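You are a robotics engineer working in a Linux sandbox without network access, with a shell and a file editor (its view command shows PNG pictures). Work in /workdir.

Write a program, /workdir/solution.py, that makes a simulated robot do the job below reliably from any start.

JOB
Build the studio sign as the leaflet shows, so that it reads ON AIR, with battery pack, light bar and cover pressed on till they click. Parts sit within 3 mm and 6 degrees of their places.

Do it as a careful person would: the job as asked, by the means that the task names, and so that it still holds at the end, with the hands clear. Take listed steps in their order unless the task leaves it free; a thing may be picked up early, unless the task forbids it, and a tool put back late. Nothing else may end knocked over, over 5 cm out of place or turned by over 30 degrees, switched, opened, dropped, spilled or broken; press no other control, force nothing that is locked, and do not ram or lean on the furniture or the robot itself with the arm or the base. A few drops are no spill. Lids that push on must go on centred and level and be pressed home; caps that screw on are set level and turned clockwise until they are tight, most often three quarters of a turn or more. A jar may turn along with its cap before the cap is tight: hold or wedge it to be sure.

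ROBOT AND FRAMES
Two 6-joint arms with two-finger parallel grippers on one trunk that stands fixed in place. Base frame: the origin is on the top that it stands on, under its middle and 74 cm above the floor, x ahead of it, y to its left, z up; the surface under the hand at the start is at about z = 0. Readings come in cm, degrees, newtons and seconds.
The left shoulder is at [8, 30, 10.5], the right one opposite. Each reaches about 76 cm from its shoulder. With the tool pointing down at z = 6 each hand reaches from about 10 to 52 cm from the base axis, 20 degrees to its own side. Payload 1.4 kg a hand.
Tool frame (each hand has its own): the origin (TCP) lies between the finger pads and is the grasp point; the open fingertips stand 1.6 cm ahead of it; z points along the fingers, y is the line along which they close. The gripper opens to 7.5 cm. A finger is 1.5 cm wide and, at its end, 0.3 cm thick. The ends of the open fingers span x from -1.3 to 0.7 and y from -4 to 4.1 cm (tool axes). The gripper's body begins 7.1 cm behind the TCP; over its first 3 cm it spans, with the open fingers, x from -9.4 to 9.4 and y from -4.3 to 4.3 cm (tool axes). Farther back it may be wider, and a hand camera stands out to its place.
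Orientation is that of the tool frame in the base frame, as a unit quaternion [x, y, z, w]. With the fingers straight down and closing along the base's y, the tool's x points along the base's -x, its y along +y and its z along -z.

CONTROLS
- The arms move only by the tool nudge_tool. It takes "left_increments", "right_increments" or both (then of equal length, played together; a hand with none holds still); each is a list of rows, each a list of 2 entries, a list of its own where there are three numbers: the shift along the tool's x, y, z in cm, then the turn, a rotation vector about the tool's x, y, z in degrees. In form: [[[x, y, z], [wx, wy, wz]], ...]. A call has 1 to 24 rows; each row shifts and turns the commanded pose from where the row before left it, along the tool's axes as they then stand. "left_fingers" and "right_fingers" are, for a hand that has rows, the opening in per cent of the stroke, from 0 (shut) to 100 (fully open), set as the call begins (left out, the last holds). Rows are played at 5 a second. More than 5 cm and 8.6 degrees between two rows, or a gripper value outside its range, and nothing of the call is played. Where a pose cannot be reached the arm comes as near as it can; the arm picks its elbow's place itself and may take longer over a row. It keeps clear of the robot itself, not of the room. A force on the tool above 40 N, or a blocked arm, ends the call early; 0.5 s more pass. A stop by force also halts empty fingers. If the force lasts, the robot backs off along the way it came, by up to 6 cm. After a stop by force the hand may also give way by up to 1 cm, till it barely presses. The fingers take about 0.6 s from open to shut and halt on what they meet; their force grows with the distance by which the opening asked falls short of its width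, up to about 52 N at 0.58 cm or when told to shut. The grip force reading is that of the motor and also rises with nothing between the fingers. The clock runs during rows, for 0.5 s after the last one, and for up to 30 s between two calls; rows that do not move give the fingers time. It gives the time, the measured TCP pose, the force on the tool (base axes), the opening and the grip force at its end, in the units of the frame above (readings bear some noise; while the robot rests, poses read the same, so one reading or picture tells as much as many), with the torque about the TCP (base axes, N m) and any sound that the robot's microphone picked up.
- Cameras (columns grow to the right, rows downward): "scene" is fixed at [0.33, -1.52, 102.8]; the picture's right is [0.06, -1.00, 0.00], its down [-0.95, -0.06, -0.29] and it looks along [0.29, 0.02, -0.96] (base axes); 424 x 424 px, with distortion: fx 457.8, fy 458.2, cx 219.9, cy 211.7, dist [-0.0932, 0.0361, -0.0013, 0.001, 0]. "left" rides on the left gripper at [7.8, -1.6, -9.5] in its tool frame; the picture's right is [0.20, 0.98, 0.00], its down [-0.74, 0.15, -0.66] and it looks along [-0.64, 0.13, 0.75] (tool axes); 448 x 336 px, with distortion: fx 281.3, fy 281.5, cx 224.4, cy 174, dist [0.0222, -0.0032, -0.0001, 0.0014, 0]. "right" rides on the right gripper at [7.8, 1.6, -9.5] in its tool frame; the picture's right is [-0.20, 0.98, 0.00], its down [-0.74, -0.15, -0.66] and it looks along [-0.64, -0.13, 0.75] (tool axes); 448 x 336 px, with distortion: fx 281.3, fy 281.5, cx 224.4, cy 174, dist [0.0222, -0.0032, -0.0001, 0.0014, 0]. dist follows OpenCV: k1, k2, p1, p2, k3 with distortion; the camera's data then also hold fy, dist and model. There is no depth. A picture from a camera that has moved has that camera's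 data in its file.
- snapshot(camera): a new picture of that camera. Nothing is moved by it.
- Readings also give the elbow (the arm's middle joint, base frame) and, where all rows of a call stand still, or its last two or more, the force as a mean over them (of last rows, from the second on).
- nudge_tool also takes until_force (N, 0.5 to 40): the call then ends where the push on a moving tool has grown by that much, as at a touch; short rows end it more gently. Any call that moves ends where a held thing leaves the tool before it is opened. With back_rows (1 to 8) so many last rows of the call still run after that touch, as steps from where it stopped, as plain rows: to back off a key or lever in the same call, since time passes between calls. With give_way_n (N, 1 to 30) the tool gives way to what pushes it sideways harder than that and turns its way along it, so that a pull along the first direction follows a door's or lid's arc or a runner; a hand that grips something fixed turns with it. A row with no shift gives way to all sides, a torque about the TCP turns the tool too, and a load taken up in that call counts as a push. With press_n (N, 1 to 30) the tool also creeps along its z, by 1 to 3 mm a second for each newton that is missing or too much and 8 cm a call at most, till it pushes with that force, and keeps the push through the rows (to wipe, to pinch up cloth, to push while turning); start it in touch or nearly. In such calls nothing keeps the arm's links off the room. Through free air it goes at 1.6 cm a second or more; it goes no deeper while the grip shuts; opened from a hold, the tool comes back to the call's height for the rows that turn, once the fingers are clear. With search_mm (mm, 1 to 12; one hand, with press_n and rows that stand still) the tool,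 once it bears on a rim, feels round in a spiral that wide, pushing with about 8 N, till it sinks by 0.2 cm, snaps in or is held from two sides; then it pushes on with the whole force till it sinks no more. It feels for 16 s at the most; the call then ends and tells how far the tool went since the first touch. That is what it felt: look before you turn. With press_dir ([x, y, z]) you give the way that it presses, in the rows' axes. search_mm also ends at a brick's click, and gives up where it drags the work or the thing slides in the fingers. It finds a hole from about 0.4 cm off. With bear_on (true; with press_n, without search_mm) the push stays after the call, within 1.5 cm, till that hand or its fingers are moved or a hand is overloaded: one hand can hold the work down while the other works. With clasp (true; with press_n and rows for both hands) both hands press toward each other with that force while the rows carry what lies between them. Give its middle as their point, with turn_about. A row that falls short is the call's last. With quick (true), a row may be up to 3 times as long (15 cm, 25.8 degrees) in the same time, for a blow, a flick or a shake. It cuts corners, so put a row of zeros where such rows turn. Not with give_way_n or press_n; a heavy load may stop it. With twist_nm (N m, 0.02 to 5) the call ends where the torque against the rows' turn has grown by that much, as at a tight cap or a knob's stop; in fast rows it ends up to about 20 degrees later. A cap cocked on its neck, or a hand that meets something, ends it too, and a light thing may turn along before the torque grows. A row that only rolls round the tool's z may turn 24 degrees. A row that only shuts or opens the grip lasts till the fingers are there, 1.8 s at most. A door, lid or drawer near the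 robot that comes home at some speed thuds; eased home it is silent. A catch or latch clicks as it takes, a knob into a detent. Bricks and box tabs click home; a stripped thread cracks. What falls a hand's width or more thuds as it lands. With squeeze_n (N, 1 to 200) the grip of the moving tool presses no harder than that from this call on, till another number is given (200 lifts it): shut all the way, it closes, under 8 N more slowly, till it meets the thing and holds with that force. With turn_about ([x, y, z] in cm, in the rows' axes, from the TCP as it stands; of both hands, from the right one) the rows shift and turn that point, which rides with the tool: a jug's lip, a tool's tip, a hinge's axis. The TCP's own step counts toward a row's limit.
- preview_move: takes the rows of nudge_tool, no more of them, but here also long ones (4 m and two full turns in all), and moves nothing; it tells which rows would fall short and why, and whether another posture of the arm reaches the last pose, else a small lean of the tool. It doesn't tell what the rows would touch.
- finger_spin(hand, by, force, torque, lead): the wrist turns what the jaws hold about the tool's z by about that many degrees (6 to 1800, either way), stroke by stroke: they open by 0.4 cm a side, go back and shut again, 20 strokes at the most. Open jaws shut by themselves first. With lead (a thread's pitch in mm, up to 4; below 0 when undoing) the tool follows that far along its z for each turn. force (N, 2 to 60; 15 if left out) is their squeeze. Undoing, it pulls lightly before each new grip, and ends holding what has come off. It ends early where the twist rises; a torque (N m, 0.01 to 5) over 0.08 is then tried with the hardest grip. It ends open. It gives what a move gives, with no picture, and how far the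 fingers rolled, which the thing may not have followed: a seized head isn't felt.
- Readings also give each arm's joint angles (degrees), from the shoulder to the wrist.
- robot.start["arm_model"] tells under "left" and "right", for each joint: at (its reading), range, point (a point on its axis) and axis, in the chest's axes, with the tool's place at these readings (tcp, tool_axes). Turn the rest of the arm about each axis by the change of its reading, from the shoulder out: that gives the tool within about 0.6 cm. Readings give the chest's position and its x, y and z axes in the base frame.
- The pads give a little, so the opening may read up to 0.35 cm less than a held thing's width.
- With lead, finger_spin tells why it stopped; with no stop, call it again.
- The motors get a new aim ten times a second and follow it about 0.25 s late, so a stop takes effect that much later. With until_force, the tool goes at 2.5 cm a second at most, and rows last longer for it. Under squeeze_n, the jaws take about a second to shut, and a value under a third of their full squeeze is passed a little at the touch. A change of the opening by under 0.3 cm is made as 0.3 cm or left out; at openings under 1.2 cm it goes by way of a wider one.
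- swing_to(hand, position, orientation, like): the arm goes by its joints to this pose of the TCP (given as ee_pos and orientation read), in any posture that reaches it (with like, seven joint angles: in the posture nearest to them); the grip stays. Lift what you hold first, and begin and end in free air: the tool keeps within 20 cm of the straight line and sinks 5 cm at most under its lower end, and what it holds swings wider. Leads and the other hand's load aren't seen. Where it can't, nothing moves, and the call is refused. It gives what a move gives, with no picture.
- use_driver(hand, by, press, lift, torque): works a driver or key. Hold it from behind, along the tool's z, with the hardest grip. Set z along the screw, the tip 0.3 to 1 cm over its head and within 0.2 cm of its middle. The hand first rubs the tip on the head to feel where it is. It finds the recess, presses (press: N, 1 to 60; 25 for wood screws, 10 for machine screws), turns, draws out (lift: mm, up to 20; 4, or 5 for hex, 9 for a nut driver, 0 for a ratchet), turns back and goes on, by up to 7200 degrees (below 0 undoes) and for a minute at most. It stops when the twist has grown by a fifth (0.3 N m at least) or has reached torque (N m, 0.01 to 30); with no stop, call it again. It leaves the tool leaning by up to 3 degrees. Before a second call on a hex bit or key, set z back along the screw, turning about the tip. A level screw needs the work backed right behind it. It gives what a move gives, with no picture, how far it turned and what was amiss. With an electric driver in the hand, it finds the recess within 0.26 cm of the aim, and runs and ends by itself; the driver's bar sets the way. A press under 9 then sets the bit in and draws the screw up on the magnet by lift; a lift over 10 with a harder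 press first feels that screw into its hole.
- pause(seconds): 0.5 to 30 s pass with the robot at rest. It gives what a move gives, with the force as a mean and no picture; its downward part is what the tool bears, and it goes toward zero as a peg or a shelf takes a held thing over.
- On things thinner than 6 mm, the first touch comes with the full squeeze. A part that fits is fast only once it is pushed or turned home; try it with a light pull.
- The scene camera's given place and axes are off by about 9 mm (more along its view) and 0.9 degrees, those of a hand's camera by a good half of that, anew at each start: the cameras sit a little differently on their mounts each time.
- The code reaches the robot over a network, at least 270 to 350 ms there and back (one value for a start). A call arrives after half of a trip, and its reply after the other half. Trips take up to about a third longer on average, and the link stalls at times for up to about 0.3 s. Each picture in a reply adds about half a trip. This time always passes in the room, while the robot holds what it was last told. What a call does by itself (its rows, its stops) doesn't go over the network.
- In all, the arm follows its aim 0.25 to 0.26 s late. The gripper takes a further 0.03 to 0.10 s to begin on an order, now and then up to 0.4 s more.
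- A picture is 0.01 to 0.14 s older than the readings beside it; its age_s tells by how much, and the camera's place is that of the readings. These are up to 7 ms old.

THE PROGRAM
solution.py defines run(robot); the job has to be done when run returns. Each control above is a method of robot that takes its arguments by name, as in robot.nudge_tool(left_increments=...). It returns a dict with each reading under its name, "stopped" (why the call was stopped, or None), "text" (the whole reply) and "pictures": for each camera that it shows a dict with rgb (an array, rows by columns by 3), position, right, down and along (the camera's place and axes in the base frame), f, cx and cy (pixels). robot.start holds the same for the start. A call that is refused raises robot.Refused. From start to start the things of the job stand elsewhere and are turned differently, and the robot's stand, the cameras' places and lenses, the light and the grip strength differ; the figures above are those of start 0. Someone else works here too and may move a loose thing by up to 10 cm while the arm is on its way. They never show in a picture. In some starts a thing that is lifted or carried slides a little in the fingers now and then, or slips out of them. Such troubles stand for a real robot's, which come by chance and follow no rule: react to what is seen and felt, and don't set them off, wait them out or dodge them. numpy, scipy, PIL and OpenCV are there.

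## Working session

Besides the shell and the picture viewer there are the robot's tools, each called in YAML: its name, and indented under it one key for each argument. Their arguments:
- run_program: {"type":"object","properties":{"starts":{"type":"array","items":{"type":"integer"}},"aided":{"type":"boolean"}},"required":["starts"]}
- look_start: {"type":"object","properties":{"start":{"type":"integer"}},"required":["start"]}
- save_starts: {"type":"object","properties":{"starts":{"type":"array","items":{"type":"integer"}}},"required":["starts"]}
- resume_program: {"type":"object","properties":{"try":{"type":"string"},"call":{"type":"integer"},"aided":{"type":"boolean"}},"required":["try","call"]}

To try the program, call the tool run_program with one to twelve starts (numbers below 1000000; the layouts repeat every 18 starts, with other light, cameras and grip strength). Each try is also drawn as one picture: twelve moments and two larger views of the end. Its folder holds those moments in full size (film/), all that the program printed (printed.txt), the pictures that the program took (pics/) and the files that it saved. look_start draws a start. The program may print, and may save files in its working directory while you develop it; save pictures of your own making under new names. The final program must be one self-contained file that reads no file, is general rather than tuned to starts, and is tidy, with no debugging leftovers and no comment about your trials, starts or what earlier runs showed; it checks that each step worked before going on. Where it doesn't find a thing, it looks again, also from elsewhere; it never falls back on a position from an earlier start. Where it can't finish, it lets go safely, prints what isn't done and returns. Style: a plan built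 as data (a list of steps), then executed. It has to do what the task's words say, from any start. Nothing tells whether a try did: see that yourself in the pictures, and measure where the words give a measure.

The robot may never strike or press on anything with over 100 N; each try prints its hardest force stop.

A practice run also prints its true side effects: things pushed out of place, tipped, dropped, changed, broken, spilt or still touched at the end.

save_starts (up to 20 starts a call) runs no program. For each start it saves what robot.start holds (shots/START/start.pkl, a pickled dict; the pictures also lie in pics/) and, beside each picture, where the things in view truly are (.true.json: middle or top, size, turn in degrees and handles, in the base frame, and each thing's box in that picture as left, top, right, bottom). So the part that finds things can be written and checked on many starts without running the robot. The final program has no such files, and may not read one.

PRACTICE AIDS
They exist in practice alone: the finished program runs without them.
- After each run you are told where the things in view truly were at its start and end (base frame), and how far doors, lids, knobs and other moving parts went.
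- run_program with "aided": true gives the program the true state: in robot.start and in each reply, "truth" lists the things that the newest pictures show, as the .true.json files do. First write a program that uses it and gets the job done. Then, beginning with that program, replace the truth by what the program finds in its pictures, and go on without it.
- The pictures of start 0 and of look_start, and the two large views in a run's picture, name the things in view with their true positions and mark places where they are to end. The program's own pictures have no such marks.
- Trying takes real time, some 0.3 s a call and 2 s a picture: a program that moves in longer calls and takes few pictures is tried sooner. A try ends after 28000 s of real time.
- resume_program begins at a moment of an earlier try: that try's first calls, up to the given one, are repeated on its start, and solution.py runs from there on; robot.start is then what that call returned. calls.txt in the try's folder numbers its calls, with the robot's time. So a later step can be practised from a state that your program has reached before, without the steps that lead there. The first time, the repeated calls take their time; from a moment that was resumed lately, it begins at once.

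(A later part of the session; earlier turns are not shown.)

```bash
cd /workdir; ls; wc -l src/*.py; cp -r src src_bak_1400; cat src/a_kin.py src/b_shapes.py src/c_models.py
```

```text
dev
pics
runs
shots
solution.py
src
src_bak_0730
src_bak_0830
src_bak_1010
src_bak_1035
src_bak_1230
start0
v
   161 src/a_kin.py
   107 src/b_shapes.py
   204 src/c_models.py
   297 src/d_view.py
    62 src/e_hand.py
   163 src/f_space.py
   246 src/g_arm.py
   156 src/h_world.py
   223 src/i_eyes.py
   235 src/j_plan.py
   332 src/k_find.py
   168 src/l_skills.py
   227 src/m_seat.py
   110 src/n_job.py
  2691 total
import contextlib
import copy
import math

import cv2
import numpy as np
from scipy import ndimage
from scipy.spatial import ConvexHull
from scipy.spatial.distance import cdist
from scipy.spatial.transform import Rotation

# ---------------------------------------------------------------- geometry (cm, degrees)

X, Y, Z = np.eye(3)


def unit(v):
    v = np.asarray(v, float)
    return v / np.linalg.norm(v)


def rot(axis, degrees):
    return cv2.Rodrigues(unit(axis) * math.radians(degrees))[0]


def rotvec(R):
    """Rotation vector of a matrix, in degrees."""
    return np.degrees(Rotation.from_matrix(R).as_rotvec())


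def from_rotvec(w):
    return cv2.Rodrigues(np.radians(np.asarray(w, float)))[0]


def pose(R=None, p=(0, 0, 0)):
    T = np.eye(4)
    if R is not None:
        T[:3, :3] = R
    T[:3, 3] = p
    return T


def shift(x, y=None, z=None):
    return pose(None, x if y is None else (x, y, z))


def inv(T):
    return pose(T[:3, :3].T, -T[:3, :3].T @ T[:3, 3])


def apply(T, points):
    return np.asarray(points, float) @ T[:3, :3].T + T[:3, 3]


def turn_at(R, point):
    return pose(R, point - R @ point)


def twist(step, pivot):
    """The motion (base frame) that shifts by step[:3] and turns by step[3:] about pivot."""
    return shift(step[:3]) @ turn_at(from_rotvec(step[3:]), np.asarray(pivot, float))


def untwist(motion, pivot):
    return np.append(apply(motion, pivot) - pivot, rotvec(motion[:3, :3]))


def gap(A, B):
    """Distance and angle between two poses."""
    c = (np.trace(A[:3, :3].T @ B[:3, :3]) - 1) / 2
    return np.linalg.norm(A[:3, 3] - B[:3, 3]), math.degrees(math.acos(min(1, max(-1, c))))


def blend(A, B, s):
    return pose(A[:3, :3] @ from_rotvec(s * rotvec(A[:3, :3].T @ B[:3, :3])), A[:3, 3] + s * (B[:3, 3] - A[:3, 3]))


def lattice(*axes):
    return np.stack(np.meshgrid(*axes, indexing="ij"), -1).reshape(-1, len(axes))


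def tool_axes(along, closing):
    """Tool orientation from the direction of the fingers and the line along which they close."""
    z = unit(along)
    y = unit(closing - z * np.dot(closing, z))
    return np.column_stack([np.cross(y, z), y, z])


# ---------------------------------------------------------------- arm kinematics

DOWN = np.diag([-1.0, 1.0, -1.0])
SIDE = {"left": 1, "right": -1}
FOOT_X, FOOT_Y, SHOULDER_OUT, SHOULDER_Z = 6.0, 30.0, 2.0, 10.5
UPPER_ARM, FOREARM, FOREARM_BEND = 26.4, math.hypot(24.5, 6.0), math.atan2(6.0, 24.5)
WRIST_LINK, WRIST_TO_TCP = 7.4, np.array([4.4, 0.0, 16.63])
JOINT_LOW = np.array([-100, -55, 32, -80, 12, -118.0])
JOINT_HIGH = np.array([125, 100, 150, 88, 168, 118.0])


def spins(axis, radians):
    """Rotation matrices about one of the axes 0, 1, 2."""
    R = np.zeros(np.shape(radians) + (3, 3))
    i, j = (axis + 1) % 3, (axis + 2) % 3
    R[..., axis, axis] = 1
    R[..., i, i] = R[..., j, j] = np.cos(radians)
    R[..., j, i] = np.sin(radians)
    R[..., i, j] = -R[..., j, i]
    return R


def forward(side, q):
    """TCP poses for rows of six joint angles, and the chain: shoulder, elbow, wrist pitch, wrist, wrist motor."""
    s = SIDE[side]
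    q = np.radians(np.moveaxis(np.asarray(q, float), -1, 0))
    Rz = spins(2, -s * q[0])
    shoulder = np.array([FOOT_X, s * FOOT_Y, SHOULDER_Z]) + SHOULDER_OUT * Rz[..., 0]
    elbow = shoulder + UPPER_ARM * (Rz @ spins(1, q[1]))[..., 2]
    pitch = elbow + FOREARM * (Rz @ spins(1, q[1] + q[2] - np.pi / 2 - FOREARM_BEND))[..., 0]
    Rp = Rz @ spins(1, q[1] + q[2] + q[3] - np.pi)
    wrist = pitch - WRIST_LINK * Rp[..., 2]
    T = np.zeros(q[0].shape + (4, 4))
    T[..., :3, :3] = Rp @ spins(0, s * (q[4] - np.pi / 2)) @ spins(2, s * q[5]) @ DOWN
    T[..., :3, 3] = wrist + T[..., :3, :3] @ WRIST_TO_TCP
    T[..., 3, 3] = 1
    return T, np.stack([shoulder, elbow, pitch, wrist, wrist + 5 * Rp[..., 0]], -2)


def inverse(side, T):
    """Elbow-up joint angles for TCP poses; NaN where the arm is too short."""
    s = SIDE[side]
    R = T[..., :3, :3]
    w = T[..., :3, 3] - R @ WRIST_TO_TCP - (FOOT_X, s * FOOT_Y, SHOULDER_Z)
    heading = np.arctan2(w[..., 1], w[..., 0])
    M = spins(2, -heading) @ R @ DOWN
    pitch = np.arctan2(M[..., 0, 2], M[..., 2, 2])
    r = np.hypot(w[..., 0], w[..., 1]) + WRIST_LINK * np.sin(pitch) - SHOULDER_OUT
    h = w[..., 2] + WRIST_LINK * np.cos(pitch)
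    cosine = (r * r + h * h - UPPER_ARM ** 2 - FOREARM ** 2) / (2 * UPPER_ARM * FOREARM)
    bend = np.arccos(np.where(np.abs(cosine) < 1, cosine, np.nan))
    lift = np.arctan2(r, h) - np.arctan2(FOREARM * np.sin(bend), UPPER_ARM + FOREARM * cosine)
    elbow = bend + FOREARM_BEND
    return np.degrees(np.stack([-s * heading, lift, elbow, pitch + np.pi - lift - elbow,
                                np.pi / 2 - s * np.arcsin(np.clip(M[..., 1, 2], -1, 1)),
                                s * np.arctan2(M[..., 1, 0], M[..., 1, 1])], -1))


def wrist_radius(q):
    """How far out from the first joint's axis the wrist is."""
    lift, forearm, pitch = np.radians(np.moveaxis(np.cumsum(q[..., 1:4], -1), -1, 0))
    return SHOULDER_OUT + UPPER_ARM * np.sin(lift) + FOREARM * np.sin(forearm - FOREARM_BEND) + WRIST_LINK * np.sin(pitch)


def leeway(q):
    """Degrees left to the nearest limit of the postures that are used; negative beyond."""
    return np.nan_to_num(np.minimum(np.minimum(q - JOINT_LOW, JOINT_HIGH - q).min(-1), 3 * (wrist_radius(q) - 9)), nan=-99)


def joint_jacobian(side, q):
    """Shift and turn of the TCP for one degree of each joint."""
    T = forward(side, np.vstack([q, q + 0.01 * np.eye(6)]))[0]
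    return np.column_stack([untwist(A @ inv(T[0]), T[0, :3, 3]) for A in T[1:]]) / 0.01


# ---------------------------------------------------------------- solid models

def rect(x0, x1, y0, y1):
    return [(x0, y0), (x1, y0), (x1, y1), (x0, y1)]


def centred(x, y, wide, deep):
    return rect(x - wide / 2, x + wide / 2, y - deep / 2, y + deep / 2)


def oval(x, y, rx, ry, start=0, stop=360, n=16):
    angles = np.radians(np.linspace(start, stop, n, endpoint=abs(stop - start) < 360))
    return list(zip(x + rx * np.cos(angles), y + ry * np.sin(angles)))


class Prism:
    """An outline (first ring) with holes (further rings), drawn out along its own z."""

    def __init__(self, rings, z0, z1, frame=None, rims=(0, 1), uprights=True):
        self.z = (z0, z1)
        self.frame = np.eye(4) if frame is None else frame
        self.rims, self.uprights = rims, uprights
        self.rings = []
        for i, ring in enumerate(rings):
            ring = np.array(ring, float)
            anticlockwise = cv2.contourArea(ring.astype(np.float32), True) > 0
            self.rings.append(ring if anticlockwise == (i == 0) else ring[::-1])
        self.a = np.vstack(self.rings)
        self.e = np.vstack([np.roll(r, -1, 0) - r for r in self.rings])
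        self.low = np.append(self.a.min(0), z0)
        self.high = np.append(self.a.max(0), z1)

    def edges(self):
        """Every edge as start, end and the normals of the two faces that meet there."""
        found = []
        for ring in self.rings:
            after = np.roll(ring, -1, 0)
            normals = [unit((b[1] - a[1], a[0] - b[0], 0)) for a, b in zip(ring, after)]
            for i, (a, b) in enumerate(zip(ring, after)):
                found += [((*a, self.z[k]), (*b, self.z[k]), normals[i], Z * (2 * k - 1)) for k in self.rims]
                if self.uprights:
                    found.append(((*a, self.z[0]), (*a, self.z[1]), normals[i], normals[i - 1]))
        found = np.array(found, float).reshape(-1, 4, 3) @ self.frame[:3, :3].T
        found[:, :2] += self.frame[:3, 3]
        return found

    def cuts(self, starts, ends):
        """Which of the segments (body frame) pass through the solid."""
        back = inv(self.frame)
        p = apply(back, starts)
        d = apply(back, ends) - p
        d = np.where(np.abs(d) < 1e-9, 1e-9, d)
        ta, tb = (self.low - p) / d, (self.high - p) / d
        t0 = np.maximum(np.minimum(ta, tb).max(1), 0)
        t1 = np.minimum(np.maximum(ta, tb).min(1), 1)
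        hit = t0 < t1
        if hit.any():
            p, d, t0, t1 = p[hit, :2, None], d[hit, :2, None], t0[hit, None], t1[hit, None]
            wx, wy = self.a[:, 0] - p[:, 0], self.a[:, 1] - p[:, 1]
            det = d[:, 0] * self.e[:, 1] - d[:, 1] * self.e[:, 0] + 1e-15
            t = (wx * self.e[:, 1] - wy * self.e[:, 0]) / det
            s = (wx * d[:, 1] - wy * d[:, 0]) / det
            crossed = (s >= 0) & (s < 1)
            inside = (crossed & (t < t0 + 1e-6)).sum(1) % 2 == 1
            hit[hit] = inside | (crossed & (t >= t0 + 1e-6) & (t < t1 - 1e-6)).any(1)
        return hit


def block(x0, x1, y0, y1, z0, z1, **options):
    return Prism([rect(x0, x1, y0, y1)], z0, z1, **options)


class Shape:
    """A rigid thing made of prisms, with points sampled along its edges."""

    def __init__(self, prisms, step, marks=(), counts=None):
        self.prisms = prisms
        edges = np.vstack([p.edges() for p in list(prisms) + list(marks)])
        span = edges[:, 1] - edges[:, 0]
        length = np.linalg.norm(span, axis=1)
        self.counts = np.maximum(1, np.round(length / step)).astype(int) if counts is None else counts
        which = np.repeat(np.arange(len(edges)), self.counts)
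        along = np.concatenate([(np.arange(n) + 0.5) / n for n in self.counts])
        self.points = edges[which, 0] + along[:, None] * span[which]
        self.tangents = (span / length[:, None])[which]
        self.face_a, self.face_b = edges[which, 2], edges[which, 3]
        self.sharp = (self.face_a * self.face_b).sum(1) < 0.8
        self.edge = which
        self.low, self.high = edges[:, :2].min((0, 1)), edges[:, :2].max((0, 1))
        self.corners = np.array([(x, y, z) for x in (self.low[0], self.high[0])
                                 for y in (self.low[1], self.high[1]) for z in (self.low[2], self.high[2])])

    def cuts(self, starts, ends):
        hit = np.zeros(len(starts), bool)
        for prism in self.prisms:
            hit |= prism.cuts(starts, ends)
        return hit

    def hides(self, T, points, eye):
        """Which of the points (base frame) this shape, standing at T, hides from the eye."""
        back = inv(T)
        points, eye = apply(back, points), apply(back, eye)
        ray = eye - points
        starts = points + 0.06 * ray / np.linalg.norm(ray, axis=1, keepdims=True)
        return self.cuts(starts, np.broadcast_to(eye, starts.shape))


# ---------------------------------------------------------------- the work board (its middle is the origin of the site)

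BOARD_HALF, BOARD_TOP = (14.5, 35.0), 0.6
PLINTH_X, PLINTH_HALF, PLINTH_TOP, SLOT_FLOOR = -6.35, (5.15, 13.0), 3.2, 2.2
LETTER_X, PANEL_X, BAR_X, BATTERY_X = -10.125, -8.32, -6.715, -3.425
LETTER_Y = {"O": 8.7, "N": 4.9, "A": -1.1, "I": -4.9, "R": -8.7}
POST_TOP, PIN_Y, PIN_TOP = 10.82, 12.12, 11.62
SLOTS = ([centred(LETTER_X, y, 1.29, 3.39) for y in LETTER_Y.values()]
         + [centred(PANEL_X, 0, 0.52, 22.85), centred(BAR_X, 0, 1.52, 20.13), centred(BATTERY_X, 0, 3.33, 2.73)])
SOCKETS, SOCKET_TOP = ((-8.5, 22), (-8.5, 31), (0, 22), (0, 31), (8.5, 26.5)), 1.49


def site_shape():
    rim = centred(PLINTH_X, 0, 2 * PLINTH_HALF[0], 2 * PLINTH_HALF[1])
    prisms = [Prism([rim] + SLOTS, SLOT_FLOOR, PLINTH_TOP), Prism([rim], BOARD_TOP, SLOT_FLOOR, rims=()),
              Prism([centred(0, 0, 2 * BOARD_HALF[0], 2 * BOARD_HALF[1])], 0, BOARD_TOP)]
    for s in (-1, 1):
        prisms.append(Prism([centred(PANEL_X, s * 12.11, 1.52, 1.38)], PLINTH_TOP, POST_TOP))
        prisms += [Prism([centred(PANEL_X + dx, s * 11.12, 0.5, 0.6)], PLINTH_TOP, POST_TOP) for dx in (-0.51, 0.51)]
        prisms.append(Prism([oval(PANEL_X, s * PIN_Y, 0.34, 0.34, n=12)], POST_TOP, PIN_TOP, rims=(1,)))
    prisms += [Prism([centred(x, y, 2.42, 4.62), centred(x, y, 1.38, 3.48)], BOARD_TOP, SOCKET_TOP) for x, y in SOCKETS]
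    return Shape(prisms, 0.6)


SITE = site_shape()


# ---------------------------------------------------------------- the parts (origin: middle of the underside; x: length)

UPRIGHT, HALF_TURN = pose(rot(X, 90)), pose(rot(Z, 180))
FINGERTIP = np.array([-0.15, 0, 1.6])


class Grasp:
    """A way to hold a part: the tool's pose in the part's frame, the width between the pads and a cost."""

    def __init__(self, tip, along, closing, width, cost):
        self.T = pose(tool_axes(along, closing), tip) @ shift(-FINGERTIP)
        self.width, self.cost = width, cost

    def between_pads(self, hold):
        """The nearest pose of the part in the tool frame that the shut pads allow."""
        return inv(self.T @ twist(untwist(inv(hold @ self.T), FINGERTIP) * (1, 0, 1, 0, 1, 0), FINGERTIP))


def fan(middle, depth, along, closing, width, cost, tilts=range(-45, 46, 15)):
    """Grasps that lean about their closing line, the fingertips reaching depth beyond middle."""
    found = []
    for sign in (-1, 1):
        for tilt in tilts:
            leaning = rot(sign * closing, tilt) @ along
            tip = np.array(middle, float) + depth * leaning - 0.6 * abs(math.sin(math.radians(tilt))) * along * (depth == 0)
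            found.append(Grasp(tip, leaning, sign * closing, width, cost + ((tilt + 10) / 50) ** 2))
    return found


WHITE, GREEN, BLACK, RED, YELLOW = range(5)
ALL_SIDES = (Z, X, -X, Y, -Y, -Z)


def filling(shape, grain):
    """A lattice of points inside a shape."""
    points = lattice(*[np.linspace(a + 0.1, b - 0.1, math.ceil((b - a) / grain)) for a, b in zip(shape.low, shape.high)])
    return points[shape.cuts(points, points + 1e-3)]


def resting(shape, centre, up):
    """The pose in which a shape comes to rest on a level top with about that side up, its centre over the origin."""
    faces, down = ConvexHull(shape.points).equations, -up
    heights = -faces[:, :3] @ centre - faces[:, 3]
    for _ in range(3):
        face = (heights / np.maximum(faces[:, :3] @ down, 1e-6)).argmin()
        down = faces[face, :3]
    return pose(tool_axes(-down, np.roll(up, 1)).T, heights[face] * Z) @ shift(-centre)


class Part:
    """A part of the sign: its model, how it may be held, where it belongs and where it is."""

    def __init__(self, name, shape, colour, sides, seat, entry, grasps, reversible=True, clicks=False):
        self.name, self.shape, self.colour, self.grasps, self.clicks = name, shape, colour, grasps, clicks
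        self.long, self.on_pins = shape.high[0] > 5, entry == PIN_TOP
        self.symmetries = [np.eye(4), HALF_TURN][:1 + reversible]
        self.seats = [pose(rot(Z, -90), seat) @ symmetry for symmetry in self.symmetries]
        self.depth = entry - seat[2]
        self.tall = self.depth > 2
        self.needs_watching = self.tall or self.on_pins or name == "letter I"
        self.middle = (shape.low + shape.high) / 2
        self.face = Y if shape.high[2] > 5 else Z
        self.upside_down = turn_at(rot(X, 180), self.middle)
        self.boxes = [box(shape.low, shape.high)]
        self.balls = shell_balls(shape)
        self.grain = 0.4 if self.long else 0.2
        self.body = filling(shape, self.grain)
        self.paint = np.full(len(self.body), colour)
        self.lamps = None
        self.pokes = fan(shape.high[2] * Z, 0, -Z, Y, 0, 0, (-15, 0, 15)) + fan(shape.high[2] * Z, 0, -Z, Y, 0, 3, (-30, 30, 45))
        self.rests = [resting(shape, self.body.mean(0), up) for up in sides]
        self.pose, self.last_pose, self.doubt, self.seated = None, None, None, False
        self.credit = 0

    def is_known(self):
        """Tells whether the part has been seen from close by, and clearly enough to tell it from all others."""
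        return self.doubt is not None and self.credit >= 1

    def lose(self, last_pose):
        self.pose, self.last_pose, self.doubt, self.seated = None, last_pose, None, False

    def is_home(self):
        """Tells whether the part has been seen at its seat or, if it has a catch, standing on that."""
        return self.doubt is not None and self.apart(self.pose, self.seats[0]) < (0.55 if self.clicks else 0.4)

    def apart(self, A, B):
        """How far the corners of the part lie apart in two poses, its symmetry allowed for."""
        return min(np.linalg.norm(apply(A @ symmetry, self.shape.corners) - apply(B, self.shape.corners), axis=1).max()
                   for symmetry in self.symmetries)


def squarish(rx, low, high, power, n):
    c, s = np.array(oval(0, 0, 1, 1, n=n)).T
    return list(zip(rx * np.sign(c) * np.abs(c) ** power, (low + high + (high - low) * np.sign(s) * np.abs(s) ** power) / 2))


def serif(height, side):
    return oval(0.72 * side, height, 0.36, 0.36, -90 * side, 180 - 90 * side, 5)


GLYPHS = {
    "O": [squarish(1.62, 1.05, 5.77, 0.74, 28), squarish(0.87, 1.76, 5.04, 0.68, 20)],
    "N": [[(-1.63, 1.15), (-0.87, 1.15), (-0.87, 4.34), (0.79, 1.15), (1.63, 1.15), (1.63, 5.77), (0.87, 5.77),
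           (0.87, 2.6), (-0.78, 5.77), (-1.63, 5.77)]],
    "A": [[(-1.63, 1.15), (-0.85, 1.15), (-0.61, 2.04), (0.61, 2.04), (0.85, 1.15), (1.63, 1.15), (0.39, 5.77),
           (-0.39, 5.77)], [(-0.39, 2.82), (0.39, 2.82), (0, 4.39)]],
    "I": [serif(1.5, 1) + [(0.38, 1.86), (0.38, 5.04)] + serif(5.4, 1)
          + serif(5.4, -1) + [(-0.38, 5.04), (-0.38, 1.86)] + serif(1.5, -1)],
    "R": [[(-1.63, 1.15), (-0.88, 1.15), (-0.88, 2.91), (-0.22, 2.91), (0.79, 1.15), (1.65, 1.15), (0.6, 2.99)]
          + oval(0.16, 4.34, 1.36, 1.43, -54, 90, 9) + [(-1.63, 5.77)],
          [(-0.88, 3.67)] + oval(0.09, 4.36, 0.68, 0.69, -90, 90, 7) + [(-0.88, 5.05)]]}
GLYPH_WAISTS = {"O": (3.4, 3.25), "N": (3.4, 3.25), "R": (4.2, 3.2), "I": (5.0, 2.15)}


def letter(name):
    shape = Shape([Prism(GLYPHS[name], -0.56, 0.56, UPRIGHT), block(-1.65, 1.65, -0.6, 0.6, 0, 1.15)], 0.25)
    grasps = fan((0, 0, 4.5), 1.4, -Z, Y, 1.15, 0, range(-60, 61, 15)) + fan((0, 0, 1.4), 0.2, Z, Y, 1.15, 2, (-30, 0, 30))
    for s in (-1, 1):
        grasps += fan((0, 0, 0.8), 0.1, s * X, Y, 1.15, 1) + fan((0, 0, 3.4), 0.4, s * X, Y, 1.15, 2)
        grasps += fan((0, 0.35 * s, 0.6), 0, s * Y, X, 3.3, 0.5)
        grasps += fan((-1.1 * (name == "N"), 0.35 * s, 2.9), 0, s * Y, Z, 5.8, 4, (-30, -15, 0, 15, 30))
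    if name in GLYPH_WAISTS:
        height, width = GLYPH_WAISTS[name]
        grasps += fan((0, 0, height), 0.8, -Z, X, width, 2, range(-60, 61, 15))
        for s in (-1, 1):
            grasps += fan((0, 0.35 * s, height), 0, s * Y, X, width, 2, (-30, -15, 0, 15, 30))
    else:
        grasps += fan((0, 0, 0.25), 0, -Z, X, 3.3, 3)
    sides = {"O": (Z, X, Y), "A": (Z, X, Y), "I": (Z, X, Y, -Z), "N": ALL_SIDES, "R": ALL_SIDES[:5]}[name]
    return Part("letter " + name, shape, WHITE, sides, (LETTER_X, LETTER_Y[name], SLOT_FLOOR), PLINTH_TOP, grasps,
                reversible=name not in "NR")


def mark(ring, z):
    return Prism([ring], z - 0.01, z, rims=(1,), uprights=False)


def battery_pack():
    shape = Shape([block(-1.3, 1.3, -1.6, 1.6, 0.25, 2.8), block(-1.1, 1.1, -1.4, 1.4, 0, 0.25, rims=(0,), uprights=False)],
                  0.25, [block(-1.3, 1.3, -1.6, 1.6, 0, 1.75, rims=(1,), uprights=False)])
    axes = ((X, 2.6), (Y, 3.2), (Z, 2.8))
    grasps = [grasp for along, _ in axes for s in (-1, 1) for closing, width in axes if closing is not along
              for grasp in fan((0, 0, 1.55), 0, s * along, closing, width, 0, range(-60, 61, 15))]
    part = Part("battery pack", shape, GREEN, (Z, X, Y, -Z), (BATTERY_X, 0, SLOT_FLOOR), PLINTH_TOP, grasps, clicks=True)
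    part.paint[part.body[:, 2] < 1.75] = BLACK
    return part


LAMP_PITCH = 1.6


def light_bar():
    lamps = [mark(centred(x, 0, 0.55, 0.55), 2.2) for x in np.arange(-5.5, 6) * LAMP_PITCH]
    shape = Shape([block(-10, 10, -0.7, 0.7, 0, 2.2)], 0.4, lamps)
    grasps = []
    for x in (-6, -3, 0, 3, 6):
        grasps += fan((x, 0, 1.3), 0, -Z, Y, 1.4, abs(x) / 2) + fan((x, 0, 1.1), 0, Z, Y, 1.4, abs(x) / 2, (-30, 0, 30))
        for s in (-1, 1):
            grasps += fan((x, 0.45 * s, 1.1), 0, s * Y, Z, 2.2, abs(x) / 6)
    part = Part("light bar", shape, WHITE, (Z, Y), (BAR_X, 0, SLOT_FLOOR), PLINTH_TOP, grasps, clicks=True)
    part.lamps = lattice(np.arange(-9.6, 9.7, 0.15), np.arange(-0.6, 0.7, 0.15), [2.2])
    return part


def red_panel():
    grasps = [grasp for x in (-6, -3, 0, 3, 6) for grasp in fan((x, 0, 6.2), 0, -Z, Y, 0.4, abs(x) / 3, range(-60, 61, 15))]
    shape = Shape([block(-11.35, 11.35, -0.2, 0.2, 0, 8.5)], 0.4)
    return Part("red panel", shape, RED, (Z, Y), (PANEL_X, 0, SLOT_FLOOR), POST_TOP, grasps)


def sign_cover():
    shape = Shape([block(-13, 13, -2.7, 2.7, 0, 0.9)], 0.4, [mark(oval(s * PIN_Y, 0, 0.42, 0.42, n=10), 0.9) for s in (-1, 1)])
    grasps = [grasp for x in (-6, -3, 0, 3, 6) for z, cost in ((-0.35, 0), (0.2, 2))
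              for grasp in fan((x, 0, z), 0, -Z, Y, 5.4, cost + abs(x) / 2)]
    return Part("cover", shape, BLACK, (Z, Y), (PANEL_X, 0, POST_TOP), PIN_TOP, grasps, clicks=True)
```

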